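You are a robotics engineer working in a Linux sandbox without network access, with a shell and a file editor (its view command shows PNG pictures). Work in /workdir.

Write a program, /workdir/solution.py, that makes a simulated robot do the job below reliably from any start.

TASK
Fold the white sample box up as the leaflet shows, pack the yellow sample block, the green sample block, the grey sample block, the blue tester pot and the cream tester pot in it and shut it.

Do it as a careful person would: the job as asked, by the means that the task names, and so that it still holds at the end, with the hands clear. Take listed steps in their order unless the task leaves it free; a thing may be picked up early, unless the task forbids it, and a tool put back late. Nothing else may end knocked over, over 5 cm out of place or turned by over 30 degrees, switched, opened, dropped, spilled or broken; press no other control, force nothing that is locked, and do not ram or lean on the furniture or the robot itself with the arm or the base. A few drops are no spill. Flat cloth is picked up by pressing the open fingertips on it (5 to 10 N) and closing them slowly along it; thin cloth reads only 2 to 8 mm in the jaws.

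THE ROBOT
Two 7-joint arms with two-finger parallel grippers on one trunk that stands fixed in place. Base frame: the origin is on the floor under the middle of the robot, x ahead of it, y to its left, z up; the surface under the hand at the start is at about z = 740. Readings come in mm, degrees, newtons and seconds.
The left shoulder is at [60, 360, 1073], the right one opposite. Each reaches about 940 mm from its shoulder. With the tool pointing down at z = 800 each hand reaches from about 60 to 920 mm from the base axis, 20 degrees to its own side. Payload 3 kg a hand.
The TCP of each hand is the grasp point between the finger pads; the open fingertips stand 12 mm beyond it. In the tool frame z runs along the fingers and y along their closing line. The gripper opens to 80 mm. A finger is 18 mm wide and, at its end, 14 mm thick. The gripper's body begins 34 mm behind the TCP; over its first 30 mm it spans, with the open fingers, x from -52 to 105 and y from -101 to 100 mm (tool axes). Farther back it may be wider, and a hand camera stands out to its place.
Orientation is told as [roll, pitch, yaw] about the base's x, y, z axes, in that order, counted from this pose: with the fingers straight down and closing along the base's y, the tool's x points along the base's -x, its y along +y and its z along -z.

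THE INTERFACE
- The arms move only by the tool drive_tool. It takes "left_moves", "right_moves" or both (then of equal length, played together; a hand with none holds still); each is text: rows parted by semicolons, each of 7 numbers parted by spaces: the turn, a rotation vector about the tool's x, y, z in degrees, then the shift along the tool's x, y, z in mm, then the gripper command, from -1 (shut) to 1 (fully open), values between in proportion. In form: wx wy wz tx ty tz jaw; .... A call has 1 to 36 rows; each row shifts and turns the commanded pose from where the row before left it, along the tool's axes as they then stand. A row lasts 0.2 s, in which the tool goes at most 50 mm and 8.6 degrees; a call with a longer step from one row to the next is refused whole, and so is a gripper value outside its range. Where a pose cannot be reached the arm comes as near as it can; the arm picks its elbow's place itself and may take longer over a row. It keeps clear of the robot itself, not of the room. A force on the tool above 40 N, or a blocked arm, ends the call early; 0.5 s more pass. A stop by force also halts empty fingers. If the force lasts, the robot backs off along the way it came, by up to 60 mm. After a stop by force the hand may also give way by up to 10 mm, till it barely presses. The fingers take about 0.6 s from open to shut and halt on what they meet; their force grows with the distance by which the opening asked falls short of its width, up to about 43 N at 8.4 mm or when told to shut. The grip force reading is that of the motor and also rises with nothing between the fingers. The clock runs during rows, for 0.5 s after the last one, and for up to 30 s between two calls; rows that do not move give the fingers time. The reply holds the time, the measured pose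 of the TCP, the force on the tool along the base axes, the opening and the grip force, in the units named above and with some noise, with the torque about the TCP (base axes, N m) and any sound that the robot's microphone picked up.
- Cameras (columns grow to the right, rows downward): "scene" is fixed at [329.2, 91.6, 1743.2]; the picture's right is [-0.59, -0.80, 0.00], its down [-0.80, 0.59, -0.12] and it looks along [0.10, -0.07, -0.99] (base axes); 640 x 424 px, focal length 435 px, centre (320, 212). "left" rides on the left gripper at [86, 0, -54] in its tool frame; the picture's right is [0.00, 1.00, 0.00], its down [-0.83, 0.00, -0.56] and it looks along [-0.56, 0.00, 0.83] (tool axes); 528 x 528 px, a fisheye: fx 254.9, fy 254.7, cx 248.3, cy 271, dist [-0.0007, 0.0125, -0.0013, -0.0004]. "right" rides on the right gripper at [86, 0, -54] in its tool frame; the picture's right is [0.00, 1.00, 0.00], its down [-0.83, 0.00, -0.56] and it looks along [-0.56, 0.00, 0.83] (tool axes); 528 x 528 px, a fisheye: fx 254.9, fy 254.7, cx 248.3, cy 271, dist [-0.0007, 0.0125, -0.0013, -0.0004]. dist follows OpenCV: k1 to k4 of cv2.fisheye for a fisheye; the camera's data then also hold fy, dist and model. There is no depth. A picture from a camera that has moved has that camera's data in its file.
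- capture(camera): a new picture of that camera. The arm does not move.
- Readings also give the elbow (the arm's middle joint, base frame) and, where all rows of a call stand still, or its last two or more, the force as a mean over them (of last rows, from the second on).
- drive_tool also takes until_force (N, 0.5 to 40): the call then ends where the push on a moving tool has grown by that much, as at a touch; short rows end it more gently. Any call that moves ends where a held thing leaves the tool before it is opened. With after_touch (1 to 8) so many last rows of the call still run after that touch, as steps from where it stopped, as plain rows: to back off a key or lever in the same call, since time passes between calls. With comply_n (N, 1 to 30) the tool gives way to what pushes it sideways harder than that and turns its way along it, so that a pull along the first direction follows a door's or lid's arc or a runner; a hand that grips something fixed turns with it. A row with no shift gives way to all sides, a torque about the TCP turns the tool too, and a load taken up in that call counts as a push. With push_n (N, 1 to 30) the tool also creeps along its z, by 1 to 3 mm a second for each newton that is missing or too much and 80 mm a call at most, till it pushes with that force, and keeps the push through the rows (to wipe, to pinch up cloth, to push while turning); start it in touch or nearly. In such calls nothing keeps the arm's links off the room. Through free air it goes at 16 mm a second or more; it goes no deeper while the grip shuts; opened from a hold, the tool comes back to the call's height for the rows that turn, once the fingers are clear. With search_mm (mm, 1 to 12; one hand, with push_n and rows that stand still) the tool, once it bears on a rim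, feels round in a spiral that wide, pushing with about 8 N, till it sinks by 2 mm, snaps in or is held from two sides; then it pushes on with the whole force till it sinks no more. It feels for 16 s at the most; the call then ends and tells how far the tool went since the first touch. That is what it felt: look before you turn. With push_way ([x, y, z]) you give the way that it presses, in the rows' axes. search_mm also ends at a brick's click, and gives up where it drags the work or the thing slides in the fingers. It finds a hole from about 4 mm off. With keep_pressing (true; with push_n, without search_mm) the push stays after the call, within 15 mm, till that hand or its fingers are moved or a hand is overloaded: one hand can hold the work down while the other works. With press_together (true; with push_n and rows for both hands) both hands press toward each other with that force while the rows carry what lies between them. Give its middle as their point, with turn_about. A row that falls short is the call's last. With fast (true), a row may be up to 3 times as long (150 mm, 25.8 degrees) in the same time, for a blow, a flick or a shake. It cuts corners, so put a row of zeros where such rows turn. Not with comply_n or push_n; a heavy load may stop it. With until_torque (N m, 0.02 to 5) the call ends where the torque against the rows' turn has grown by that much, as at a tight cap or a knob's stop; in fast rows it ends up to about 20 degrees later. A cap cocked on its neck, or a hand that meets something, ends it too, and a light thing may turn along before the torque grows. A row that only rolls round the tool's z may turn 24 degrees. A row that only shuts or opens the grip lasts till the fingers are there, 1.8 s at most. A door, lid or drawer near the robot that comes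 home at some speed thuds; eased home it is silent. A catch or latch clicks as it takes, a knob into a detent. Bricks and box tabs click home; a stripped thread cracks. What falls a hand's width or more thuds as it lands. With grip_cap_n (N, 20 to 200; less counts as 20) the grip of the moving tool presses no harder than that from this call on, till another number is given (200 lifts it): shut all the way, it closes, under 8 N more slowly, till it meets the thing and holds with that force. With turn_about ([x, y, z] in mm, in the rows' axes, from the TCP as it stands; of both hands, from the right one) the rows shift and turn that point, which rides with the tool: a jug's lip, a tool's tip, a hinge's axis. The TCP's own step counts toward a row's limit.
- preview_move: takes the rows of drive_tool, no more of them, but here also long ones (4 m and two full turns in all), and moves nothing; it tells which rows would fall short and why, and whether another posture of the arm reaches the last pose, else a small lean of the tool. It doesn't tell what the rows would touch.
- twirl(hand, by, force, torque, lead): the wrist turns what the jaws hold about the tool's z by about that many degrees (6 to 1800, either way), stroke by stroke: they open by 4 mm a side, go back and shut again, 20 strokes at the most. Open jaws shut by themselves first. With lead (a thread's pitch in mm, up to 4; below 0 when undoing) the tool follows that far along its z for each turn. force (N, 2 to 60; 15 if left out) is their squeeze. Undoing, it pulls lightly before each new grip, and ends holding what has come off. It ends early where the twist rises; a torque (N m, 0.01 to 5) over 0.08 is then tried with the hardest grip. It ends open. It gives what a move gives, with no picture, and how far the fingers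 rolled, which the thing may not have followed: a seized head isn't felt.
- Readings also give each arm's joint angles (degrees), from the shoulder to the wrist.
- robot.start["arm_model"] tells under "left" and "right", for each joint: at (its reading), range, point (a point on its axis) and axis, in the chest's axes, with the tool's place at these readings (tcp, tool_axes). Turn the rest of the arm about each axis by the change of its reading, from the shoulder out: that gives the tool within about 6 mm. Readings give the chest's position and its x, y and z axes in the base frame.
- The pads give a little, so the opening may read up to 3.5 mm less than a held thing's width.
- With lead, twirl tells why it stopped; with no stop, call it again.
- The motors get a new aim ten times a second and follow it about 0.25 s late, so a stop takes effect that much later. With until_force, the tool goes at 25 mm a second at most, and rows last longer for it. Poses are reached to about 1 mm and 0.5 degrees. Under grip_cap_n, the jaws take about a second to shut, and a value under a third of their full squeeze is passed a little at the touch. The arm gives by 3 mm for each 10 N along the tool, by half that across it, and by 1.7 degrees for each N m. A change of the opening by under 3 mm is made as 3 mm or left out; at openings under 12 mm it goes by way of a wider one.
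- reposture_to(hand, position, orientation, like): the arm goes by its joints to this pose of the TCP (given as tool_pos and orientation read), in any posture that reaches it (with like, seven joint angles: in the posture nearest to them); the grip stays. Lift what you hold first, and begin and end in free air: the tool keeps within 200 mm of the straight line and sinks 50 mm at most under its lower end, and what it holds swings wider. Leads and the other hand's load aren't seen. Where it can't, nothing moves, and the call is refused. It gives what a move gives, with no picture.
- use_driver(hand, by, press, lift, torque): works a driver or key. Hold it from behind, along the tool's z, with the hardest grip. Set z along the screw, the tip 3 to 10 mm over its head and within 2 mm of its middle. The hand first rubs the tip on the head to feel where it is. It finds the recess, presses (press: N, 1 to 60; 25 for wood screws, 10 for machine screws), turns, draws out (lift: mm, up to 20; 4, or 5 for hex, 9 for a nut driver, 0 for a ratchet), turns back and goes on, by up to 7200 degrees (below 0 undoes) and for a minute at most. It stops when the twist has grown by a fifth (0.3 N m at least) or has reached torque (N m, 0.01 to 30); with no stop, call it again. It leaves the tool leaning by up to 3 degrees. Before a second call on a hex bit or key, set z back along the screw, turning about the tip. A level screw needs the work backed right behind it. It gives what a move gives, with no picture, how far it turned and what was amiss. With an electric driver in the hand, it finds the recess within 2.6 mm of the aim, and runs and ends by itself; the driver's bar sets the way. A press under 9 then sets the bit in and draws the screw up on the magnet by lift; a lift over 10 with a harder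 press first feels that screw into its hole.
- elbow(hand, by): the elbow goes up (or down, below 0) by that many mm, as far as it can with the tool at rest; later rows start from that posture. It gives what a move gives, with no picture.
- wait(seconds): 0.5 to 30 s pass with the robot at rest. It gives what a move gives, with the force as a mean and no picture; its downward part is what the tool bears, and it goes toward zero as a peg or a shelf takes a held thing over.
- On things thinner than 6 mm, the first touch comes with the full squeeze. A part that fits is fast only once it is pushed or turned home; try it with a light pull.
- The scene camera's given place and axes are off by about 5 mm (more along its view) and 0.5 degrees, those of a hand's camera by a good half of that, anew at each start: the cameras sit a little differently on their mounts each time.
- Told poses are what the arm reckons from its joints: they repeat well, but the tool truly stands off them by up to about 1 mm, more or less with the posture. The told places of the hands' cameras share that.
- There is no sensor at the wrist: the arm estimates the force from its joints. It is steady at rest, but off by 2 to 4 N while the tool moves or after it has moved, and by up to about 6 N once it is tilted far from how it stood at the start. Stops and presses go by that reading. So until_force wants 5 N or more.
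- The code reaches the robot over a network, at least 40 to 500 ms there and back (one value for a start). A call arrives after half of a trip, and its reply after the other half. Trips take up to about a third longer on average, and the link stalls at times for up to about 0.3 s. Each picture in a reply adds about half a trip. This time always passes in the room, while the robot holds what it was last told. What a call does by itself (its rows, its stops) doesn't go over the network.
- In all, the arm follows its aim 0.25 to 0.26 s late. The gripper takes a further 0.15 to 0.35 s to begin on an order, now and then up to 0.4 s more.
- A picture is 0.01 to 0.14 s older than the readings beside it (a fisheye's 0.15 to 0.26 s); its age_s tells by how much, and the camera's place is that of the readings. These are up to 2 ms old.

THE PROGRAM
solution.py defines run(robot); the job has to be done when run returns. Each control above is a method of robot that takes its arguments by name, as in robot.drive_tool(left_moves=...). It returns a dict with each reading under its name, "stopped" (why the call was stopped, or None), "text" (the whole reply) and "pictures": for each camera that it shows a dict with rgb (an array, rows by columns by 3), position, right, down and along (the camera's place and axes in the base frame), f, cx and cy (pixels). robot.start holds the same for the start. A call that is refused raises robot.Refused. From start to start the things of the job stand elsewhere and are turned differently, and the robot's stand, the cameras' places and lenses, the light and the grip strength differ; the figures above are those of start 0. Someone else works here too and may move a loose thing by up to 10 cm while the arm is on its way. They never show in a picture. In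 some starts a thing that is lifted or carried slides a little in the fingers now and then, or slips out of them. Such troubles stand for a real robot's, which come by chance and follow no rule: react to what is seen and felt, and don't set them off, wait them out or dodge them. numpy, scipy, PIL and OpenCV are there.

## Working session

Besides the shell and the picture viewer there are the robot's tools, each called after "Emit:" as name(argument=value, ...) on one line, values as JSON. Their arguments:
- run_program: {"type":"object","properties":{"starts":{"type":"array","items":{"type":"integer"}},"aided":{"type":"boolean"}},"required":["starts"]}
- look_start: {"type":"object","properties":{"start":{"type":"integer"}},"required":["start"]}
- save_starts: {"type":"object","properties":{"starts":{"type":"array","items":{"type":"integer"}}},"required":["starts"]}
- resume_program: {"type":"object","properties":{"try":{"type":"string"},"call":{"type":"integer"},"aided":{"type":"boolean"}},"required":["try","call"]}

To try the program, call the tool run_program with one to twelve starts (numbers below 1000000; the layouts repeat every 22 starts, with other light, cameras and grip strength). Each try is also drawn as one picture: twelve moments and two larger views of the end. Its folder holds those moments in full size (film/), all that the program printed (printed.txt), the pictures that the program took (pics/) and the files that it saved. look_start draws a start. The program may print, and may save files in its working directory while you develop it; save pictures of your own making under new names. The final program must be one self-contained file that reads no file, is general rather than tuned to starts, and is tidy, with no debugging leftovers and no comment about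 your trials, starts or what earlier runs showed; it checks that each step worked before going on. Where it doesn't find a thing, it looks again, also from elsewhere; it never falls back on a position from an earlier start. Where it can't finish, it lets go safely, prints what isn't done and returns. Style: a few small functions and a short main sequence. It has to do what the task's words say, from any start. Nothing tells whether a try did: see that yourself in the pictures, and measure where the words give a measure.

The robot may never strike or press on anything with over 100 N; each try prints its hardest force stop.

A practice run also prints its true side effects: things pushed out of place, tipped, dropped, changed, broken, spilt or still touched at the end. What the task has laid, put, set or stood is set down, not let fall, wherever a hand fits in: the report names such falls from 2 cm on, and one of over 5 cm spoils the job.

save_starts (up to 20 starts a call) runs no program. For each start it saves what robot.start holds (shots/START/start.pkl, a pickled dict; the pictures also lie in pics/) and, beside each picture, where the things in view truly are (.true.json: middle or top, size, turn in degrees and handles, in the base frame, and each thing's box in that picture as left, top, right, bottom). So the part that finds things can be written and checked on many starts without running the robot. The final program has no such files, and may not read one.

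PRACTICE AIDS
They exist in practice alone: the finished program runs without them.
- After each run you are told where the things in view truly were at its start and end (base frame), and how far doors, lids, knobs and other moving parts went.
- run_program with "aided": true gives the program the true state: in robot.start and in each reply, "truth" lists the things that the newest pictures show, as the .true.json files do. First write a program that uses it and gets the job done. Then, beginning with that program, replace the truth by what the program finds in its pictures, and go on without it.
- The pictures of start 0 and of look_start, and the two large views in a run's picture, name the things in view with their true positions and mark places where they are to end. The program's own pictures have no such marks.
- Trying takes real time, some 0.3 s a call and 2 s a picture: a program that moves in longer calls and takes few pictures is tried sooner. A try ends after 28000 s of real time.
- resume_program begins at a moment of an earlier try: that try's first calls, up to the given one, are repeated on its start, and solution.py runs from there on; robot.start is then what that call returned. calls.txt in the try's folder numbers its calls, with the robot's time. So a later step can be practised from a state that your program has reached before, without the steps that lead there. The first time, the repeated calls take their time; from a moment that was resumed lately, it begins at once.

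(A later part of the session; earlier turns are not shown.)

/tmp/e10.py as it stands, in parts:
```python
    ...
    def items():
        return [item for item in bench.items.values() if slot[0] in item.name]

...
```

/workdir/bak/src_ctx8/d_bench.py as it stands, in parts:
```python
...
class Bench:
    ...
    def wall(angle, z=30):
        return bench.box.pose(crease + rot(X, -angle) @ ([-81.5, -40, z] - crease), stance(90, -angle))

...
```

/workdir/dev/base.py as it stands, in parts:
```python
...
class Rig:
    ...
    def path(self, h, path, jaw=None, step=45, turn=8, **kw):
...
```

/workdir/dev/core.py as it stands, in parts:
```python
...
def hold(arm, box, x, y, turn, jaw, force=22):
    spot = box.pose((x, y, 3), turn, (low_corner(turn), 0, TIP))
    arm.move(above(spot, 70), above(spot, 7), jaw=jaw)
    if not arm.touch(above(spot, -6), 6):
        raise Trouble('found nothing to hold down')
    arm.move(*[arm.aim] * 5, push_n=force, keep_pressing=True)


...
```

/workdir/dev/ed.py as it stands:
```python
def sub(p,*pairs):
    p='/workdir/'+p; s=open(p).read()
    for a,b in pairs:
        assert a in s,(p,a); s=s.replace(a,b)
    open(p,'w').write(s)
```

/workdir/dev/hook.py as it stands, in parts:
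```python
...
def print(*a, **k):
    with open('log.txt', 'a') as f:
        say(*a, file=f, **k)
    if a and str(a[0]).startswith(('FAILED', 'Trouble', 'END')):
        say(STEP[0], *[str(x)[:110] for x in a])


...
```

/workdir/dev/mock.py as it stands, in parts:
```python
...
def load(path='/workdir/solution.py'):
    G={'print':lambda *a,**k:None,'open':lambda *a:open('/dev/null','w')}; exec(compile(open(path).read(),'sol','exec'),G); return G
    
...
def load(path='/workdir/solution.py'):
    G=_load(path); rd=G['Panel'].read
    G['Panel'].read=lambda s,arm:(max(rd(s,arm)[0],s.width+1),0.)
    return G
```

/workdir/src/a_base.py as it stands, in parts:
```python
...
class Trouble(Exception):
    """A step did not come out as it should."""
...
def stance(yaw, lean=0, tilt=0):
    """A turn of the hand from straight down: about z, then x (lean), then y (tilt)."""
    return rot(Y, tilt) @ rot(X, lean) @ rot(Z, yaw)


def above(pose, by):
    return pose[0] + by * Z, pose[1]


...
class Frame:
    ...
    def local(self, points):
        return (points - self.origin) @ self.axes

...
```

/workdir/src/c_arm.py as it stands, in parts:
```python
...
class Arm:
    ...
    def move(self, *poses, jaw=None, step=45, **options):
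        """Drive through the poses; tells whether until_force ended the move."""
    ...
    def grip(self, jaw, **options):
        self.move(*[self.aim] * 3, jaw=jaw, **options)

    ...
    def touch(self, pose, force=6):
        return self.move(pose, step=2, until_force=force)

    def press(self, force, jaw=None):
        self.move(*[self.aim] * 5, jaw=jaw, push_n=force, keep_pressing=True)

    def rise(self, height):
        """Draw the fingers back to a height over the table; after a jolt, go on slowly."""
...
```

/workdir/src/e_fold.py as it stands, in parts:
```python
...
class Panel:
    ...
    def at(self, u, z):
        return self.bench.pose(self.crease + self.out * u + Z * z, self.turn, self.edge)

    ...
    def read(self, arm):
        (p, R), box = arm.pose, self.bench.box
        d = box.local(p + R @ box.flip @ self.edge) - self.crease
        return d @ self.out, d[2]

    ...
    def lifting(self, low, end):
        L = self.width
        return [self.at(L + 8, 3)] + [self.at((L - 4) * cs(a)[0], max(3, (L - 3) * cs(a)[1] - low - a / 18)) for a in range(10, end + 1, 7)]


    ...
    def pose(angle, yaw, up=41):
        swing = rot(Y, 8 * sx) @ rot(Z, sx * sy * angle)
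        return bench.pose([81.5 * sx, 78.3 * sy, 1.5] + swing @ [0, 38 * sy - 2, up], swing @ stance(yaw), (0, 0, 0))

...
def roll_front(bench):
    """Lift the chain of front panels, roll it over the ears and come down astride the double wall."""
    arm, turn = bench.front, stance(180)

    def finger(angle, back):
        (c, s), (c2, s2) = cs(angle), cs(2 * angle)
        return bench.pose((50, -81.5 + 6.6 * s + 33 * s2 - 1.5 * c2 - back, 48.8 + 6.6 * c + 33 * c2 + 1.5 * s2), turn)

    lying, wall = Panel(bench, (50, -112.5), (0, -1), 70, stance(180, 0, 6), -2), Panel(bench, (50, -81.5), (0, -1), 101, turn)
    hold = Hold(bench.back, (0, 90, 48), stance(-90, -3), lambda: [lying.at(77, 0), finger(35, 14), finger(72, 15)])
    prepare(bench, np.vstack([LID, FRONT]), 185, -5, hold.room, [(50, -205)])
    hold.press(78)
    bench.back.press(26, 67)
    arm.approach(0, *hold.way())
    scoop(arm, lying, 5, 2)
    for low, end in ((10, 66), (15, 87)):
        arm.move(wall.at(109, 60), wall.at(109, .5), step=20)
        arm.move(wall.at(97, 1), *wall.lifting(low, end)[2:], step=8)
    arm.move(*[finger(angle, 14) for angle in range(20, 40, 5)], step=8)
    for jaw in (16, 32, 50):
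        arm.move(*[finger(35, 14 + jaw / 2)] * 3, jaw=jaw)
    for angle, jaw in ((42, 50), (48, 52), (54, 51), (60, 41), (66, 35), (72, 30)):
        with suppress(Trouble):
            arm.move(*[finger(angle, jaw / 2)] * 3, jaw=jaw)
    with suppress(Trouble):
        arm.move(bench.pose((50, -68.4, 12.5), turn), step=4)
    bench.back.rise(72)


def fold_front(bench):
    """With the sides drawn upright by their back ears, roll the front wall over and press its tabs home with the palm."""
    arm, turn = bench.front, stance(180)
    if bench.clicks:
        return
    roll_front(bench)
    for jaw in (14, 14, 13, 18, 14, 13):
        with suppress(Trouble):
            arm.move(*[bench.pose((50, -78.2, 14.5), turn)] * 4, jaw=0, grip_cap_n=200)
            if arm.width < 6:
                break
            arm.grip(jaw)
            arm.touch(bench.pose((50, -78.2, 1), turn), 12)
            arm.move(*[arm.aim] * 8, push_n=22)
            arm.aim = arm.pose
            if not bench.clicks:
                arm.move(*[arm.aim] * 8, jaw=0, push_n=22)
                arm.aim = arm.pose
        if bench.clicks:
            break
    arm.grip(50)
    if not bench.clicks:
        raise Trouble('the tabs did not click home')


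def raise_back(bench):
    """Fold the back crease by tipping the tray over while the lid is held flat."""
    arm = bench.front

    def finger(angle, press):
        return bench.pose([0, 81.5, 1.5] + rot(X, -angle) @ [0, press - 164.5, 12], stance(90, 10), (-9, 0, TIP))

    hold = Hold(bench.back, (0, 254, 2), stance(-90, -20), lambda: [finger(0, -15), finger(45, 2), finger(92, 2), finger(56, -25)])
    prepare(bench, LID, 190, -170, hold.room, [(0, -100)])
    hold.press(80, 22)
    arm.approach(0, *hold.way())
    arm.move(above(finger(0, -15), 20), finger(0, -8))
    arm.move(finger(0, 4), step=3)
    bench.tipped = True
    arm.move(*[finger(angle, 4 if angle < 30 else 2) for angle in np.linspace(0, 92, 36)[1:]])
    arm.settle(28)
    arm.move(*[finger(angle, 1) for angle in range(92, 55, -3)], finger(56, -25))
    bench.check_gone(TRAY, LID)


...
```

Emit:
resume_program(try="081_start10", call=491, aided=true)

```text
start 10: the program ran to its end; ended at 982 s after 20 calls; force stops 0; side effects: sample box inner is still touched; sample box left back ear is still touched; sample box roll is still touched; picture: runs/082_start10/film.png
truly, at the start (base frame, mm): white sample box middle [376.0, -17.0, 741.0], turned -155.0 degrees; yellow sample block middle [672.0, 229.0, 749.0], turned 124.0 degrees; white sample box inside top [377.0, -18.0, 743.0], turned -155.0 degrees; green sample block middle [604.0, 63.0, 749.0], turned -100.0 degrees; grey sample block middle [632.0, -96.0, 749.0], turned 26.0 degrees; blue tester pot middle [638.0, -170.0, 749.0], turned -174.0 degrees; cream tester pot middle [632.0, -273.0, 749.0], turned -63.0 degrees; white sample box lid flap middle [502.0, -290.0, 741.0], turned to 0.0 degrees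 (shut 90.0, open 0.0); white sample box lid middle [462.0, -203.0, 741.0], turned to 0.0 degrees (shut 90.0, open 0.0); white sample box left lid wing middle [549.0, -166.0, 741.0], turned to 0.0 degrees (shut 90.0, open 0.0); white sample box right lid wing middle [377.0, -246.0, 741.0], turned to 0.0 degrees (shut 90.0, open 0.0); white sample box back wall middle [420.0, -112.0, 741.0], turned to -0.0 degrees (shut 90.0, open 0.0); white sample box left back ear middle [515.0, -68.0, 741.0], turned to 0.0 degrees (shut 90.0, open 0.0); white sample box right back ear middle [324.0, -156.0, 741.0], turned to 0.0 degrees (shut 90.0, open 0.0); sprayer pump barrel middle [804.0, 393.0, 815.0], turned -60.0 degrees; white sample box left front ear middle [427.0, 125.0, 741.0], turned to -0.0 degrees (shut 90.0, open 0.0)
truly, at the end (base frame, mm): white sample box middle [453.0, 32.0, 741.0], turned -178.0 degrees; yellow sample block middle [672.0, 229.0, 749.0], turned 124.0 degrees; white sample box inside top [453.0, 30.0, 743.0], turned -178.0 degrees; green sample block middle [663.0, 42.0, 749.0], turned -93.0 degrees; grey sample block middle [632.0, -96.0, 749.0], turned 26.0 degrees; blue tester pot middle [638.0, -170.0, 749.0], turned -174.0 degrees; cream tester pot middle [632.0, -273.0, 749.0], turned -63.0 degrees; white sample box left front ear middle [501.0, 112.0, 764.0], turned to 89.6 degrees (shut 90.0, open 0.0); white sample box front wall middle [449.0, 113.0, 765.0], turned to 89.5 degrees (shut 90.0, open 0.0); white sample box inner wall middle [450.0, 105.0, 768.0], turned to 104.7 degrees (shut 90.0, open 0.0); white sample box wall top middle [449.0, 110.0, 790.0], turned to 70.2 degrees (shut 90.0, open 0.0); white sample box back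 wall middle [457.0, -74.0, 742.0], turned to 0.3 degrees (shut 90.0, open 0.0); white sample box left back ear middle [510.0, -45.0, 764.0], turned to 87.9 degrees (shut 90.0, open 0.0); white sample box left side middle [533.0, 35.0, 765.0], turned to 92.0 degrees (shut 90.0, open 0.0); white sample box right back ear middle [353.0, -77.0, 750.0], turned to 0.0 degrees (shut 90.0, open 0.0); white sample box right side middle [349.0, 28.0, 750.0], turned to 20.1 degrees (shut 90.0, open 0.0)
truly, parts that move: white sample box lid flap turns from 90 (shut) to 0 (open) degrees: 0 at the start, 0 to 0.1 on the way, 0 at the end; white sample box lid turns from 90 (shut) to 0 (open) degrees: 0 at the start, -0.4 to 0.6 on the way, -0.4 at the end; white sample box left lid wing turns from 90 (shut) to 0 (open) degrees: 0 at the start, 0 to 0.1 on the way, 0.1 at the end; white sample box right lid wing turns from 90 (shut) to 0 (open) degrees: 0 at the start, 0 to 0.2 on the way, 0.1 at the end; white sample box back wall turns from 90 (shut) to 0 (open) degrees: -0 at the start, -0.8 to 0.5 on the way, 0.3 at the end; white sample box left back ear turns from 90 (shut) to 0 (open) degrees: 0 at the start, -23.9 to 145.4 on the way, 87.9 at the end; white sample box right back ear turns from 90 (shut) to 0 (open) degrees: 0 at the start, 0 to 0 on the way, 0 at the end; white sample box left front ear turns from 90 (shut) to 0 (open) degrees: -0 at the start, -24 to 146.4 on the way, 89.6 at the end
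```

```bash
cd /workdir && python3 - <<'EOF'
import sys; sys.path.insert(0,'dev')
from ed import sub
s=open('src/e_fold.py').read()
a=s.index('def fold_front(bench):'); b=s.index('def raise_back(bench):')
new='''def fold_front(bench):
    """Roll the front wall over, then steer its tabs to their slots with the inner finger and press them home with the palm."""
    arm, turn = bench.front, stance(180)
    if bench.clicks:
        return
    roll_front(bench)
    for out in (3, 4.5, 1.5, 6, 0, 3):
        with suppress(Trouble):
            arm.move(*[bench.pose((50, -78.2, 14.5), turn)] * 4, jaw=0, grip_cap_n=200)
            if arm.width < 6:
                break
            arm.move(*[bench.pose((50, -78.2 - out, 14.5), turn)] * 3, jaw=14)
            arm.touch(bench.pose((50, -78.2 - out, 1), turn), 12)
            arm.move(*[arm.aim] * 8, push_n=22)
            arm.aim = above(arm.pose, -6)
        if bench.clicks:
            break
        bench.back.press(24)
    arm.grip(50)
    if not bench.clicks:
        raise Trouble('the tabs did not click home')


'''
open('src/e_fold.py','w').write(s[:a]+new+s[b:])
sub('src/e_fold.py',("""    hold.press(78)
    bench.back.press(26, 67)
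""","""    hold.press(78, 20)
    with suppress(Trouble):
        bench.back.press(20, 67)
    bench.back.press(24)
"""),("""        arm.move(wall.at(109, 60), wall.at(109, .5), step=20)
        arm.move(wall.at(97, 1), *wall.lifting(low, end)[2:], step=8)
""","""        arm.move(wall.at(109, 60), wall.at(109, 6), step=20)
        arm.move(wall.at(108, 3), wall.at(105, 1.3), wall.at(97, 1.3), *wall.lifting(low, end)[2:], step=8)
"""),("""    bench.back.rise(72)
""",""),
('''    """Lift the chain of front panels, roll it over the ears and come down astride the double wall."""''',
 '''    """With the sides drawn upright by their back ears, roll the front panels over and come down astride the double wall."""'''))
EOF
./mk 7
```

```text
(no output)
```

Emit:
run_program(starts=[10,20,0,18], aided=true)

```text
start 10: the program ran to its end; ended at 855 s after 447 calls; force stops 0; side effects: none; picture: runs/083_start10/film.png
truly, at the start (base frame, mm): white sample box middle [376.0, -17.0, 741.0], turned -155.0 degrees; yellow sample block middle [672.0, 229.0, 749.0], turned 124.0 degrees; white sample box inside top [377.0, -18.0, 743.0], turned -155.0 degrees; green sample block middle [604.0, 63.0, 749.0], turned -100.0 degrees; grey sample block middle [632.0, -96.0, 749.0], turned 26.0 degrees; blue tester pot middle [638.0, -170.0, 749.0], turned -174.0 degrees; cream tester pot middle [632.0, -273.0, 749.0], turned -63.0 degrees; white sample box lid flap middle [502.0, -290.0, 741.0], turned to 0.0 degrees (shut 90.0, open 0.0); white sample box lid middle [462.0, -203.0, 741.0], turned to 0.0 degrees (shut 90.0, open 0.0); white sample box left lid wing middle [549.0, -166.0, 741.0], turned to 0.0 degrees (shut 90.0, open 0.0);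 white sample box right lid wing middle [377.0, -246.0, 741.0], turned to 0.0 degrees (shut 90.0, open 0.0); white sample box back wall middle [420.0, -112.0, 741.0], turned to -0.0 degrees (shut 90.0, open 0.0); white sample box left back ear middle [515.0, -68.0, 741.0], turned to 0.0 degrees (shut 90.0, open 0.0); white sample box right back ear middle [324.0, -156.0, 741.0], turned to 0.0 degrees (shut 90.0, open 0.0); sprayer pump barrel middle [804.0, 393.0, 815.0], turned -60.0 degrees; white sample box left front ear middle [427.0, 125.0, 741.0], turned to -0.0 degrees (shut 90.0, open 0.0)
truly, at the end (base frame, mm): white sample box middle [444.0, 34.0, 742.0], turned -178.0 degrees; yellow sample block middle [672.0, 229.0, 749.0], turned 124.0 degrees; white sample box inside top [444.0, 32.0, 743.0], turned -178.0 degrees; green sample block middle [665.0, 66.0, 749.0], turned -3.0 degrees; grey sample block middle [632.0, -96.0, 749.0], turned 26.0 degrees; blue tester pot middle [638.0, -170.0, 749.0], turned -174.0 degrees; cream tester pot middle [632.0, -273.0, 749.0], turned -63.0 degrees; sprayer pump barrel middle [804.0, 393.0, 815.0], turned -60.0 degrees; utility room door lever middle [866.0, -591.0, 1021.0], turned to -0.0 degrees (shut 0.0, open 40.0); white sample box left lid wing middle [547.0, -170.0, 742.0], turned to 0.1 degrees (shut 90.0, open 0.0); white sample box lid flap middle [456.0, -266.0, 742.0], turned to 0.0 degrees (shut 90.0, open 0.0); white sample box wall top middle [440.0, 112.0, 789.0], turned to 89.0 degrees (shut 90.0, open 0.0); white sample box left front ear middle [493.0, 115.0, 765.0], turned to 89.6 degrees (shut 90.0, open 0.0); leaflet middle [803.0, -85.0, 873.0], turned -93.0 degrees; orange scrap tray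 middle [540.0, 480.0, 752.0], turned -90.0 degrees; white sample box lid middle [452.0, -171.0, 741.0], turned to 0.0 degrees (shut 90.0, open 0.0)
truly, parts that move: white sample box lid flap turns from 90 (shut) to 0 (open) degrees: 0 at the start, 0 to 0 on the way, 0 at the end; white sample box lid turns from 90 (shut) to 0 (open) degrees: 0 at the start, 0 to 1.1 on the way, 0 at the end; white sample box left lid wing turns from 90 (shut) to 0 (open) degrees: 0 at the start, 0 to 0.1 on the way, 0.1 at the end; white sample box right lid wing turns from 90 (shut) to 0 (open) degrees: 0 at the start, 0 to 0.1 on the way, 0.1 at the end; white sample box back wall turns from 90 (shut) to 0 (open) degrees: -0 at the start, -1.4 to 2.2 on the way, -0 at the end; white sample box left back ear turns from 90 (shut) to 0 (open) degrees: 0 at the start, -13 to 145.7 on the way, 78.2 at the end; white sample box right back ear turns from 90 (shut) to 0 (open) degrees: 0 at the start, -25 to 145.8 on the way, 78.7 at the end; white sample box left front ear turns from 90 (shut) to 0 (open) degrees: -0 at the start, -13 to 146.1 on the way, 89.6 at the end
0 Trouble: it found no way there; nothing moved
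7 END 446 rbe=85 rfe=85 rs=82 lfe=90 ls=81 lbe=85 fw=89 wt=89

start 20: the program ran to its end; ended at 1199 s after 604 calls; force stops 1, the hardest at 40 N; side effects: none; picture: runs/083_start20/film.png
truly, at the start (base frame, mm): white sample box middle [744.0, 167.0, 742.0], turned -10.0 degrees; yellow sample block middle [533.0, 152.0, 749.0], turned 63.0 degrees; white sample box inside top [744.0, 168.0, 743.0], turned -10.0 degrees; green sample block middle [572.0, 378.0, 749.0], turned 165.0 degrees; grey sample block middle [531.0, -108.0, 749.0], turned 29.0 degrees; blue tester pot middle [504.0, 32.0, 749.0], turned 66.0 degrees; cream tester pot middle [535.0, 237.0, 749.0], turned -178.0 degrees; leaflet middle [351.0, 144.0, 873.0], turned 93.0 degrees; white sample box left back ear middle [658.0, 288.0, 742.0], turned to -0.0 degrees (shut 90.0, open 0.0); sprayer pump barrel middle [346.0, -343.0, 815.0], turned 120.0 degrees; white sample box left side middle [640.0, 184.0, 742.0], turned to -0.0 degrees (shut 90.0, open 0.0); white sample box left front ear middle [622.0, 78.0, 742.0], turned to 0.0 degrees (shut 90.0, open 0.0); white sample box left lid wing middle [685.0, 388.0, 741.0], turned to 0.0 degrees (shut 90.0, open 0.0); white sample box inner wall middle [717.0, 10.0, 742.0], turned to 0.0 degrees (shut 90.0, open 0.0); white sample box wall top middle [721.0, 36.0, 742.0], turned to 0.0 degrees (shut 90.0, open 0.0); white sample box front wall middle [726.0, 63.0, 742.0], turned to 0.0 degrees (shut 90.0, open 0.0)
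truly, at the end (base frame, mm): white sample box middle [678.0, 28.0, 742.0], turned -118.0 degrees; yellow sample block middle [485.0, 406.0, 749.0], turned -177.0 degrees; white sample box inside top [680.0, 27.0, 743.0], turned -118.0 degrees; green sample block middle [572.0, 378.0, 749.0], turned 165.0 degrees; grey sample block middle [610.0, -322.0, 749.0], turned -84.0 degrees; blue tester pot middle [538.0, -275.0, 749.0], turned -179.0 degrees; cream tester pot middle [510.0, -229.0, 749.0], turned -71.0 degrees; white sample box left front ear middle [633.0, 114.0, 767.0], turned to 85.7 degrees (shut 90.0, open 0.0); orange scrap tray middle [609.0, -429.0, 752.0], turned 91.0 degrees; white sample box left side middle [718.0, 101.0, 765.0], turned to 86.2 degrees (shut 90.0, open 0.0); white sample box inner wall middle [593.0, 74.0, 790.0], turned to 65.2 degrees (shut 90.0, open 0.0); worn piston seal middle [721.0, -471.0, 747.0], turned 80.0 degrees; brass gland middle [660.0, -620.0, 855.0], turned 90.0 degrees; white sample box wall top middle [575.0, 84.0, 776.0], turned to 45.4 degrees (shut 90.0, open 0.0); blue packing ring middle [660.0, -620.0, 843.0], turned 90.0 degrees; white sample box right lid wing middle [816.0, -155.0, 742.0], turned to 0.2 degrees (shut 90.0, open 0.0)
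truly, parts that move: white sample box left back ear turns from 90 (shut) to 0 (open) degrees: -0 at the start, -22.8 to 146.2 on the way, 86 at the end; white sample box left side turns from 90 (shut) to 0 (open) degrees: -0 at the start, -0 to 144.2 on the way, 86.2 at the end; white sample box left front ear turns from 90 (shut) to 0 (open) degrees: 0 at the start, -22.9 to 146.3 on the way, 85.7 at the end; white sample box left lid wing turns from 90 (shut) to 0 (open) degrees: 0 at the start, 0 to 0.1 on the way, 0.1 at the end; white sample box inner wall turns from 90 (shut) to 0 (open) degrees: 0 at the start, -0.6 to 111.1 on the way, 65.2 at the end; white sample box wall top turns from 90 (shut) to 0 (open) degrees: 0 at the start, -0.3 to 98 on the way, 45.4 at the end; white sample box front wall turns from 90 (shut) to 0 (open) degrees: 0 at the start, -2 to 90.6 on the way, 41.7 at the end; white sample box back wall turns from 90 (shut) to 0 (open) degrees: -0.1 at the start, -1.4 to 2.4 on the way, -0 at the end
7 Trouble: the tabs did not click home
7 Trouble: the box is not to be seen
7 Trouble: the box is not to be seen
7 Trouble: the box is not to be seen
7 Trouble: the box is not to be seen
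7 FAILED AssertionError() []
7 END 604 lfe=85 lbe=86 ls=86 rfe=85 rs=84 rbe=85 fw=42 iw=65 wt=45

start 0: the program ran to its end; ended at 855 s after 427 calls; force stops 0; side effects: none; picture: runs/083_start0/film.png
truly, at the start (base frame, mm): white sample box middle [379.0, 91.0, 742.0], turned -19.0 degrees; yellow sample block middle [633.0, 239.0, 749.0], turned 62.0 degrees; white sample box inside top [379.0, 92.0, 743.0], turned -19.0 degrees; green sample block middle [595.0, 147.0, 749.0], turned -93.0 degrees; grey sample block middle [646.0, 64.0, 749.0], turned -69.0 degrees; blue tester pot middle [531.0, -122.0, 749.0], turned 6.0 degrees; cream tester pot middle [524.0, -201.0, 749.0], turned -131.0 degrees; white sample box lid flap middle [477.0, 375.0, 741.0], turned to -0.0 degrees (shut 90.0, open 0.0); leaflet middle [811.0, 24.0, 873.0], turned -94.0 degrees; white sample box right lid wing middle [537.0, 256.0, 741.0], turned to 0.0 degrees (shut 90.0, open 0.0); white sample box lid middle [446.0, 285.0, 741.0], turned to 0.1 degrees (shut 90.0, open 0.0); utility room door lever middle [866.0, -491.0, 1021.0], turned to -0.0 degrees (shut 0.0, open 40.0); white sample box right front ear middle [443.0, -45.0, 742.0], turned to 0.0 degrees (shut 90.0, open 0.0); sprayer pump barrel middle [804.0, 493.0, 815.0], turned -60.0 degrees; white sample box right back ear middle [512.0, 155.0, 742.0], turned to -0.0 degrees (shut 90.0, open 0.0); white sample box left lid wing middle [357.0, 319.0, 741.0], turned to 0.0 degrees (shut 90.0, open 0.0)
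truly, at the end (base frame, mm): white sample box middle [442.0, -24.0, 742.0], turned -7.0 degrees; yellow sample block middle [633.0, 239.0, 749.0], turned 62.0 degrees; white sample box inside top [443.0, -23.0, 743.0], turned -7.0 degrees; green sample block middle [623.0, 131.0, 749.0], turned -94.0 degrees; grey sample block middle [646.0, 64.0, 749.0], turned -69.0 degrees; blue tester pot middle [655.0, -135.0, 749.0], turned -13.0 degrees; cream tester pot middle [614.0, -216.0, 749.0], turned -143.0 degrees; utility room door lever middle [866.0, -491.0, 1021.0], turned to -0.0 degrees (shut 0.0, open 40.0); white sample box lid flap middle [479.0, 274.0, 742.0], turned to 0.0 degrees (shut 90.0, open 0.0); white sample box right lid wing middle [562.0, 171.0, 742.0], turned to 0.1 degrees (shut 90.0, open 0.0); white sample box lid middle [467.0, 179.0, 741.0], turned to 0.0 degrees (shut 90.0, open 0.0); white sample box wall top middle [433.0, -102.0, 789.0], turned to 89.4 degrees (shut 90.0, open 0.0); sprayer pump barrel middle [804.0, 493.0, 815.0], turned -60.0 degrees; white sample box front wall middle [432.0, -106.0, 765.0], turned to 89.4 degrees (shut 90.0, open 0.0); white sample box inner wall middle [433.0, -98.0, 765.0], turned to 89.7 degrees (shut 90.0, open 0.0)
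truly, parts that move: white sample box lid flap turns from 90 (shut) to 0 (open) degrees: -0 at the start, -0 to -0 on the way, 0 at the end; white sample box right lid wing turns from 90 (shut) to 0 (open) degrees: 0 at the start, 0 to 0.1 on the way, 0.1 at the end; white sample box lid turns from 90 (shut) to 0 (open) degrees: 0.1 at the start, 0 to 0.8 on the way, 0 at the end; utility room door lever turns from 0 (shut) to 40 (open) degrees: -0 at the start, -0 to -0 on the way, -0 at the end; white sample box right front ear turns from 90 (shut) to 0 (open) degrees: 0 at the start, -19.3 to 145.8 on the way, 89.6 at the end; white sample box right back ear turns from 90 (shut) to 0 (open) degrees: -0 at the start, -19.3 to 146.3 on the way, 87.1 at the end; white sample box left lid wing turns from 90 (shut) to 0 (open) degrees: 0 at the start, 0 to 0.1 on the way, 0.1 at the end; white sample box right side turns from 90 (shut) to 0 (open) degrees: -0 at the start, -0 to 142.9 on the way, 91.6 at the end
7 END 427 lbe=85 lfe=84 ls=82 rbe=86 rfe=90 rs=82 fw=89 iw=90 wt=89

start 18: the program ran to its end; ended at 1016 s after 528 calls; force stops 0; side effects: none; picture: runs/083_start18/film.png
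truly, at the start (base frame, mm): white sample box middle [427.0, -85.0, 741.0], turned -159.0 degrees; yellow sample block middle [581.0, 208.0, 749.0], turned -148.0 degrees; white sample box inside top [428.0, -86.0, 743.0], turned -159.0 degrees; green sample block middle [618.0, 45.0, 749.0], turned 162.0 degrees; grey sample block middle [636.0, -85.0, 749.0], turned -49.0 degrees; blue tester pot middle [648.0, -169.0, 749.0], turned -79.0 degrees; cream tester pot middle [660.0, -244.0, 749.0], turned -25.0 degrees; white sample box lid middle [499.0, -277.0, 741.0], turned to 0.0 degrees (shut 90.0, open 0.0); white sample box right lid wing middle [411.0, -313.0, 741.0], turned to 0.0 degrees (shut 90.0, open 0.0); white sample box left front ear middle [488.0, 53.0, 741.0], turned to -0.0 degrees (shut 90.0, open 0.0); white sample box back wall middle [464.0, -183.0, 741.0], turned to -0.0 degrees (shut 90.0, open 0.0); white sample box right back ear middle [366.0, -220.0, 741.0], turned to 0.0 degrees (shut 90.0, open 0.0); white sample box lid flap middle [533.0, -366.0, 741.0], turned to 0.0 degrees (shut 90.0, open 0.0); white sample box left lid wing middle [589.0, -246.0, 741.0], turned to 0.0 degrees (shut 90.0, open 0.0); white sample box left back ear middle [562.0, -146.0, 741.0], turned to 0.0 degrees (shut 90.0, open 0.0); white sample box inner wall middle [371.0, 64.0, 741.0], turned to 0.0 degrees (shut 90.0, open 0.0)
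truly, at the end (base frame, mm): white sample box middle [540.0, 118.0, 754.0], turned -167.0 degrees; white sample box inside top [540.0, 116.0, 756.0], turned -167.0 degrees; green sample block middle [669.0, 96.0, 749.0], turned -174.0 degrees; blue tester pot middle [705.0, -214.0, 749.0], turned -56.0 degrees; cream tester pot middle [660.0, -244.0, 749.0], turned -25.0 degrees; white sample box inner wall middle [514.0, 206.0, 802.0], turned to 64.7 degrees (shut 90.0, open 0.0); white sample box left front ear middle [572.0, 208.0, 788.0], turned to 86.3 degrees (shut 90.0, open 0.0); white sample box wall top middle [510.0, 228.0, 792.0], turned to 51.6 degrees (shut 90.0, open 0.0); white sample box front wall middle [516.0, 213.0, 772.0], turned to 45.5 degrees (shut 90.0, open 0.0); white sample box left side middle [618.0, 136.0, 788.0], turned to 84.2 degrees (shut 90.0, open 0.0); white sample box lid flap middle [607.0, -175.0, 757.0], turned to 0.5 degrees (shut 90.0, open 0.0); white sample box right front ear middle [467.0, 184.0, 773.0], turned to 85.9 degrees (shut 90.0, open 0.0); orange scrap tray middle [590.0, 430.0, 752.0], turned -90.0 degrees; leaflet middle [849.0, -164.0, 873.0], turned -85.0 degrees; sprayer pump barrel middle [854.0, 343.0, 815.0], turned -60.0 degrees; white sample box left back ear middle [612.0, 49.0, 787.0], turned to 79.8 degrees (shut 90.0, open 0.0)
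truly, parts that move: white sample box lid turns from 90 (shut) to 0 (open) degrees: 0 at the start, 0 to 1.6 on the way, 0.7 at the end; white sample box right lid wing turns from 90 (shut) to 0 (open) degrees: 0 at the start, 0 to 0.9 on the way, 0.9 at the end; white sample box left front ear turns from 90 (shut) to 0 (open) degrees: -0 at the start, -14.1 to 145.7 on the way, 86.3 at the end; white sample box back wall turns from 90 (shut) to 0 (open) degrees: -0 at the start, -2 to 2.3 on the way, 0.5 at the end; white sample box right back ear turns from 90 (shut) to 0 (open) degrees: 0 at the start, -26.7 to 145.4 on the way, 79.6 at the end; white sample box lid flap turns from 90 (shut) to 0 (open) degrees: 0 at the start, 0 to 0.5 on the way, 0.5 at the end; white sample box left lid wing turns from 90 (shut) to 0 (open) degrees: 0 at the start, 0 to 0.9 on the way, 0.9 at the end; white sample box left back ear turns from 90 (shut) to 0 (open) degrees: 0 at the start, -14.1 to 145.6 on the way, 79.8 at the end
7 Trouble: the tabs did not click home
7 Trouble: the left arm was held up
7 Trouble: the grey sample block is not where it was
7 Trouble: the grey sample block is not to be seen
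7 Trouble: the grey sample block is not to be seen
7 FAILED AssertionError() []
7 END 528 rbe=80 rfe=85 rs=87 lfe=85 ls=84 lbe=80 fw=46 iw=65 wt=52 tilt=7
```

```bash
cd /workdir; for s in 20 18; do echo "--- $s"; W=150 ./pq 83 $s 7 7 | head -9; done; for s in 10 0; do grep -A6 "fold_front" runs/083_start$s/replies.txt | grep fold_front | cut -c1-112; done; for s in 20 18; do echo "-- $s"; n=$(grep -m1 "fold_front" runs/083_start$s/replies.txt | cut -d' ' -f1); awk -v a=$((n-4)) -v b=$((n+9)) '$1>=a && $1<=b' runs/083_start$s/replies.txt | cut -c1-112; done
```

```text
--- 20
== 7 fold the front wall t=835 cpu=129
 413 box [637.7 -7.3 2.7] 120:0.80 (-0.3 -0.3 -0.3)
 scoop 0.2 0.1 5.0 -0.4
 !! 449 ['fold_front:1113', 'roll_front:1105'] stopped in row 3 (right hand): the held thing left the tool; the comma [] [7, 41, 20, 106, -18, 34, -50
 !! 450 ['fold_front:1113', 'roll_front:1105'] stopped in row 3 (right hand): the held thing left the tool; the comma [] [7, 41, 20, 106, -18, 34, -50
 !! 467 ['insist:1243', 'fold_front:1116'] stopped in row 2 (left hand): the force on the tool passed its limit a [] [7, 41, 20, 105, -18, 35, -51] [-
Trouble: the tabs did not click home
 tour left
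 !! 509 ['g:1336', 'tour:544'] stopped (right hand): the held thing left the tool; the commanded pose [] [-2, 13, 8, 93, -2, 74, 7] [-15, 60, 84, 78, 
--- 18
== 7 fold the front wall t=687 cpu=100
 352 box [465.3 29.9 8.3] 120:0.73 (1.3 0.9 0.3) lbe=85
 scoop 0.1 -0.3 4.7 -0.1
Trouble: the tabs did not click home
 !! 429 ['rest:526', 'rest:443'] stopped (left hand): the held thing left the tool; the commanded pose [] [-69, 31, 94, 122, -35, 64, -43] [-81, 32, 1
 >> 429 ['heard: thud']
Trouble: the left arm was held up
 436 box [537.4 117.4 14.1] 120:0.29 120:0.40 (-2.6 -0.6 1.1) fw=46 iw=65 ls=84 rbe=85 wt=52 tilt=7
 items 5 grey(-1.7 -5.6 -3.6)
414 fold_front:1116 F(48.7 -80.2 15.5) w9.2 f[-2 -6 3] B(1.7 78.8 45.8) w67.2 f[1 1 25] 
415 fold_front:1119 F(49.3 -81.6 14.5) w14.4 f[-1 0 -1] B(1.7 78.9 45.9) w67.3 f[1 1 25] 
416 fold_front:1120 F(49.8 -81.2 6.2) w14.7 f[1 0 1] B(1.7 78.8 45.9) w67.3 f[0 1 25] stopped in row 7 (left han
417 fold_front:1121 F(49.8 -80.9 6.1) w14.3 f[-3 -4 21] B(1.6 78.9 45.9) w67.3 f[1 1 25] 
418 fold_front:1125 F(49.8 -80.9 6.0) w14.3 f[-3 -4 21] B(1.5 79.3 46.0) w67.5 f[2 0 23] 
419 fold_front:1116 F(49.3 -80.4 11.9) w9.2 f[-3 -4 -5] B(1.6 80.9 45.7) w67.6 f[0 5 24] 
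420 fold_front:1119 F(50.1 -82.7 13.4) w14.7 f[0 2 -2] B(1.5 79.7 45.8) w67.6 f[0 2 24] 
421 fold_front:1120 F(50.1 -82.7 6.6) w14.6 f[-2 1 1] B(1.4 79.1 45.9) w67.7 f[0 0 24] stopped in row 6 (left ha
422 fold_front:1121 F(50.0 -82.6 5.9) w14.4 f[-5 -3 20] B(1.3 79.1 45.9) w67.7 f[0 0 23] 
423 fold_front:1125 F(50.0 -82.6 5.9) w14.4 f[-5 -2 20] B(1.3 79.4 45.7) w67.6 f[1 0 23] 
424 fold_front:1116 F(50.0 -80.7 12.6) w9.2 f[1 -4 0] B(1.5 80.3 45.8) w67.6 f[-1 3 25] 
425 fold_front:1119 F(49.5 -80.3 12.7) w14.6 f[0 1 -1] B(1.4 79.9 45.9) w67.6 f[0 2 24] 
426 fold_front:1120 F(49.4 -79.9 6.1) w14.6 f[0 1 1] B(1.4 78.8 45.6) w67.6 f[1 0 23] stopped in row 7 (left han
427 fold_front:1121 F(49.5 -79.8 5.9) w14.3 f[-6 -3 21] B(1.2 78.9 45.7) w67.7 f[1 0 23] 
428 fold_front:1125 F(49.6 -79.8 5.9) w14.3 f[-5 -1 20] B(1.2 79.1 45.6) w67.7 f[0 -1 23] 
429 fold_front:1116 F(50.3 -80.9 11.6) w9.2 f[-3 -6 -3] B(1.4 80.4 45.6) w67.9 f[-2 4 25] 
430 fold_front:1119 F(49.6 -84.0 13.1) w14.7 f[0 3 -2] B(1.5 79.8 45.5) w67.9 f[-1 2 24] 
431 fold_front:1120 F(50.2 -84.9 5.0) w14.3 f[1 0 1] B(1.7 78.9 45.6) w67.9 f[-1 0 24] stopped in row 7 (left ha
432 fold_front:1121 F(50.4 -83.8 3.7) w14.2 f[-3 -2 24] B(1.7 79.1 45.6) w68.0 f[-1 0 23] 
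433 fold_front:1126 F(49.6 -83.7 4.2) w50.2 f[1 -2 0] B(1.7 79.2 45.6) w68.1 f[-1 0 24] 
410 fold_front:1116 F(48.6 -76.7 17.7) w9.2 f[-2 2 9] B(1.8 78.2 44.6) w65.5 f[3 -1 25] 
411 fold_front:1119 F(50.1 -79.3 15.7) w14.4 f[-1 5 2] B(1.7 78.3 44.6) w65.5 f[3 -1 25] 
412 fold_front:1120 F(50.2 -79.3 5.0) w14.4 f[-1 4 8] B(1.7 78.4 44.6) w65.5 f[3 -1 25] 
413 fold_front:1121 F(50.2 -78.5 3.8) w14.2 f[-3 2 22] B(1.7 78.5 44.6) w65.5 f[3 -1 25] 
414 fold_front:1126 F(50.5 -79.2 4.1) w50.2 f[0 4 1] B(1.7 78.7 44.7) w65.5 f[0 0 24] 
-- 20
448 roll_front:1103 F(50.1 -68.0 27.6) w30.7 f[-2 2 5] B(3.5 78.7 44.5) w63.7 f[-2 1 24] 
449 roll_front:1105 F(49.6 -67.3 20.5) w30.9 f[1 1 1] B(3.5 78.7 44.5) w63.7 f[-2 1 24] stopped in row 3 (right 
450 roll_front:1105 F(50.1 -67.3 15.8) w30.7 f[1 1 2] B(3.5 78.7 44.5) w63.7 f[-2 1 24] stopped in row 3 (right 
451 roll_front:1105 F(50.6 -68.0 13.2) w30.4 f[0 1 3] B(3.5 78.6 44.5) w63.7 f[-2 1 23] 
452 fold_front:1116 F(49.2 -78.3 14.2) w9.1 f[-2 2 0] B(3.7 78.2 44.5) w64.0 f[-1 0 22] 
453 fold_front:1119 F(50.3 -81.0 13.8) w14.8 f[-1 3 -1] B(3.9 77.8 44.4) w64.0 f[-3 1 24] 
454 fold_front:1120 F(50.6 -80.4 6.1) w14.8 f[0 3 2] B(3.9 77.8 44.4) w64.0 f[-3 0 24] stopped in row 7 (right h
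455 fold_front:1121 F(50.9 -80.2 6.1) w14.3 f[-8 0 23] B(3.9 77.9 44.4) w64.0 f[-1 0 22] 
456 fold_front:1125 F(50.9 -80.2 6.1) w14.3 f[-7 1 23] B(4.0 77.8 44.4) w64.0 f[-1 0 23] 
457 fold_front:1116 F(49.8 -79.6 8.8) w9.1 f[1 1 0] B(4.1 78.1 45.0) w64.2 f[1 1 24] 
458 fold_front:1119 F(48.6 -81.2 9.5) w15.1 f[-2 5 0] B(4.2 78.2 45.1) w64.7 f[3 -1 23] 
459 fold_front:1120 F(49.5 -80.7 6.0) w14.6 f[-1 1 2] B(4.2 78.2 45.0) w65.0 f[3 -1 23] stopped in row 7 (right 
460 fold_front:1121 F(50.0 -80.2 6.1) w14.3 f[-9 -2 24] B(4.1 78.4 45.0) w65.0 f[1 1 25] 
461 fold_front:1125 F(50.1 -80.2 6.1) w14.3 f[-9 -2 23] B(4.1 78.4 45.0) w65.0 f[2 1 23] 
-- 18
385 roll_front:1103 F(49.9 -65.8 39.5) w41.1 f[1 0 4] B(1.7 79.4 45.3) w66.0 f[1 2 22] 
386 roll_front:1103 F(49.7 -66.2 33.4) w35.6 f[0 1 4] B(1.7 79.3 45.3) w66.0 f[1 2 22] 
387 roll_front:1103 F(49.6 -68.7 27.9) w29.8 f[-1 1 6] B(1.7 79.3 45.3) w66.2 f[0 2 24] 
388 roll_front:1105 F(49.5 -67.5 15.4) w29.8 f[0 1 4] B(1.6 79.3 45.3) w66.2 f[0 3 24] 
389 fold_front:1116 F(48.1 -75.6 16.8) w17.9 f[-4 1 3] B(1.6 79.8 44.8) w66.7 f[-1 0 23] 
390 fold_front:1119 F(47.6 -78.4 16.3) w15.0 f[-4 6 3] B(1.7 79.5 44.8) w66.8 f[-1 0 23] 
391 fold_front:1120 F(49.1 -78.0 10.4) w15.9 f[0 -3 1] B(1.8 79.8 44.8) w66.8 f[-1 0 24] stopped in row 7 (left 
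392 fold_front:1121 F(49.7 -77.4 5.6) w16.6 f[-3 -8 25] B(1.7 79.6 44.8) w66.8 f[0 0 23] 
393 fold_front:1125 F(49.7 -77.4 5.5) w16.6 f[-3 -7 22] B(1.8 79.6 44.7) w66.7 f[0 0 24] 
394 fold_front:1116 F(49.8 -79.8 10.7) w9.2 f[1 -3 -4] B(1.8 81.0 44.7) w66.6 f[0 3 25] 
395 fold_front:1119 F(49.5 -82.0 11.6) w14.7 f[-1 2 -2] B(1.9 80.4 44.6) w66.6 f[-1 1 24] 
396 fold_front:1120 F(50.0 -82.1 5.9) w14.4 f[0 -1 0] B(1.8 79.3 44.3) w66.6 f[-1 0 25] stopped in row 7 (left h
397 fold_front:1121 F(49.8 -81.7 5.7) w14.2 f[-4 -4 20] B(1.8 79.3 44.3) w66.6 f[0 0 24] 
398 fold_front:1125 F(49.8 -81.7 5.7) w14.2 f[-3 -4 21] B(1.8 79.3 44.4) w66.6 f[1 0 22] 
```

```bash
cd /workdir && grep "fold_front:112[01]" runs/083_start20/replies.txt | cut -c1-112 | tail -8;  awk '$1>=480 && $1<=496' runs/083_start20/replies.txt | cut -c1-100; echo; grep "fold_front:1121" runs/083_start18/replies.txt | cut -c1-112 | tail -4; awk '$1>=418 && $1<=430' runs/083_start18/replies.txt | cut -c1-100; ls runs/083_start18/film | head -20
```

```text
459 fold_front:1120 F(49.5 -80.7 6.0) w14.6 f[-1 1 2] B(4.2 78.2 45.0) w65.0 f[3 -1 23] stopped in row 7 (right 
460 fold_front:1121 F(50.0 -80.2 6.1) w14.3 f[-9 -2 24] B(4.1 78.4 45.0) w65.0 f[1 1 25] 
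464 fold_front:1120 F(49.6 -78.6 6.0) w14.6 f[-1 2 2] B(4.1 78.2 44.8) w65.0 f[1 0 23] stopped in row 6 (right h
465 fold_front:1121 F(49.9 -78.5 6.0) w14.3 f[-7 -1 23] B(4.1 78.2 44.8) w65.0 f[2 0 24] 
471 fold_front:1120 F(51.0 -78.8 7.6) w13.5 f[-3 -5 9] B(6.3 75.0 44.4) w66.6 f[-5 2 24] 
472 fold_front:1121 F(51.6 -78.7 6.1) w13.5 f[-7 -8 23] B(6.4 75.0 44.4) w66.3 f[-4 2 24] 
476 fold_front:1120 F(48.4 -78.7 6.1) w14.8 f[-1 3 1] B(6.4 74.4 44.0) w66.6 f[-6 2 23] stopped in row 6 (right 
477 fold_front:1121 F(48.6 -78.5 6.0) w14.3 f[-7 0 20] B(6.4 74.3 43.9) w66.8 f[-3 1 24] 
480 settle:298 F(48.9 -78.6 6.0) w50.4 f[-1 -1 1] B(6.5 74.3 43.8) w66.6 f[-4 2 25] 
481 rise:349 F(49.6 -77.9 6.4) w50.4 f[-3 1 2] B(4.4 80.8 104.7) w66.8 f[1 2 -1] 
482 settle:298 F(49.6 -77.9 6.4) w50.4 f[-3 0 2] B(4.3 80.8 104.6) w66.8 f[1 2 -1] 
483 rise:349 F(49.7 -78.0 6.4) w50.7 f[-2 0 3] B(4.0 86.9 197.9) w66.8 f[-1 1 -2] 
484 go:417 F(49.7 -78.0 6.4) w50.4 f[-2 1 2] 
485 settle:298 F(49.7 -78.0 6.4) w50.7 f[-2 1 2] 
486 rise:349 F(49.6 -79.3 116.8) w50.7 f[0 -1 -1] 
487 settle:298 F(49.7 -79.0 116.7) w50.7 f[0 -1 0] 
488 rise:349 F(50.1 -79.6 198.1) w50.7 f[0 0 -1] 
489 go:417 
490 settle:298 
492 settle:298 
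494 go:417 
495 settle:298 

402 fold_front:1121 F(49.8 -80.0 5.8) w14.4 f[-5 -2 21] B(1.7 78.8 44.4) w66.7 f[-1 1 24] 
407 fold_front:1121 F(50.4 -83.3 5.7) w14.7 f[-4 -1 23] B(2.2 78.4 45.1) w67.6 f[2 -1 25] 
412 fold_front:1121 F(50.2 -81.3 5.9) w13.5 f[-4 -7 23] B(1.6 78.9 45.0) w67.9 f[2 0 23] 
417 fold_front:1121 F(49.3 -80.1 5.5) w14.2 f[-6 -5 22] B(1.6 79.0 44.9) w67.7 f[1 -1 23] 
418 fold_front:1125 F(49.3 -80.0 5.6) w14.3 f[-5 -5 22] B(1.6 79.1 44.9) w67.9 f[1 0 23] 
419 fold_front:1126 F(49.5 -80.7 5.7) w49.5 f[-3 -3 2] B(1.6 79.1 44.9) w67.9 f[1 -1 24] 
420 settle:298 F(49.6 -80.6 5.7) w49.7 f[-3 -3 2] B(1.6 79.1 44.9) w67.9 f[1 -1 24] 
421 rise:349 F(50.0 -80.5 5.7) w49.7 f[-2 -2 3] B(0.4 84.4 108.6) w66.3 f[0 -1 1] 
422 settle:298 F(49.9 -80.5 5.7) w49.7 f[-2 -2 3] B(0.4 84.4 108.6) w66.3 f[0 0 1] 
423 rise:349 F(49.9 -80.4 5.8) w49.7 f[-2 -2 3] B(-0.3 89.1 198.7) w66.3 f[0 1 -1] 
424 go:417 F(49.9 -80.4 5.7) w49.7 f[-1 -3 3] 
425 settle:298 F(49.9 -80.4 5.7) w49.7 f[-1 -2 3] 
426 rise:349 F(49.8 -81.2 118.5) w50.4 f[-1 -1 0] 
427 settle:298 F(49.6 -81.1 118.1) w50.4 f[-1 -2 0] 
428 rise:349 F(50.3 -81.5 197.5) w50.4 f[-1 -3 -1] 
429 go:417 F(129.1 -154.9 284.3) w49.5 f[-1 -2 1] stopped (left hand): the held thing left the tool;
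430 settle:298 F(129.0 -154.0 283.4) w49.5 f[-1 0 0] 
00_0s.png
01_21s.png
02_58s.png
03_94s.png
04_152s.png
05_197s.png
06_309s.png
07_417s.png
08_610s.png
09_761s.png
10_988s.png
11_1016s.png
```

```bash
cd /workdir && cat runs/082_start10/log.txt | cut -c1-220; python3 - <<'EOF'
import json,glob
f=sorted(glob.glob('/workdir/shots/10/pics/*scene.true.json'))[0]
d=json.load(open(f))
d=d if isinstance(d,list) else d.get('things',d)
for t in d:
    if 'box' in t['name'] and any(k in t['name'] for k in ('inner','wall top','front wall','front ear','left side')): print({k:v for k,v in t.items() if k not in ('box',)})
EOF
```

```text
      start tip [ 49.8 -66.1  14.7] w 30.6 F [-0. -1.  5.] fw=90 iw=73 lbe=94 lfe=90 ls=92 rs=20 wt=79
      squeezed tip [ 49.6 -80.   12.8] w 9.2 F [-5.  3.  2.] fw=90 iw=110 lbe=88 lfe=90 ls=92 rs=20 wt=70
      touch tip [ 50.6 -78.7   6.1] w 14.4 F [-2. -1.  2.] fw=90 iw=106 lbe=88 lfe=90 ls=92 rs=20 wt=69
      press tip [ 50.6 -78.3   5.9] w 14.2 F [-5.  2. 23.] fw=90 iw=105 lbe=88 lfe=90 ls=92 rs=20 wt=70
{'name': 'white sample box left front ear', 'centre': [427.0, 125.0, 741.0], 'handles': [[408.0, 142.0, 741.0]], 'moves': 'turns', 'axis': [0.91, 0.42, 0.0], 'pivot': [439.0, 99.0, 741.0], 'now': -0.0, 'shut_open': [90.0, 0.0]}
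```

```bash
cd /workdir && python3 - <<'EOF'
import sys; sys.path.insert(0,'dev')
from ed import sub
s=open('src/e_fold.py').read()
a=s.index('def fold_front(bench):'); b=s.index('def raise_back(bench):')
new='''def find_slots(bench):
    """Squeeze the double wall; then dab its tabs down with the palm while the inner finger steers them outward bit by bit."""
    arm, turn = bench.front, stance(180)
    arm.move(*[bench.pose((50, -78.2, 14.5), turn)] * 2, jaw=24)
    arm.grip(0, grip_cap_n=200)
    middle = bench.box.local(arm.pose[0])[1]
    arm.grip(arm.width + 5)
    for y in middle - np.arange(1, 8, .7) if arm.width > 11 else ():
        if not bench.clicks:
            arm.move(*[bench.pose((50, y, z), turn) for z in (8, 8, 1)], step=2, until_force=12)


def fold_front(bench):
    arm = bench.front
    if bench.clicks:
        return
    roll_front(bench)
    for _ in range(4):
        with suppress(Trouble):
            find_slots(bench)
        if bench.clicks:
            arm.press(20)
            break
        bench.back.press(24)
    arm.grip(30)
    arm.rise(130)
    if not bench.clicks:
        raise Trouble('the tabs did not click home')


'''
open('src/e_fold.py','w').write(s[:a]+new+s[b:])
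EOF
./mk 7
```

```text
(no output)
```

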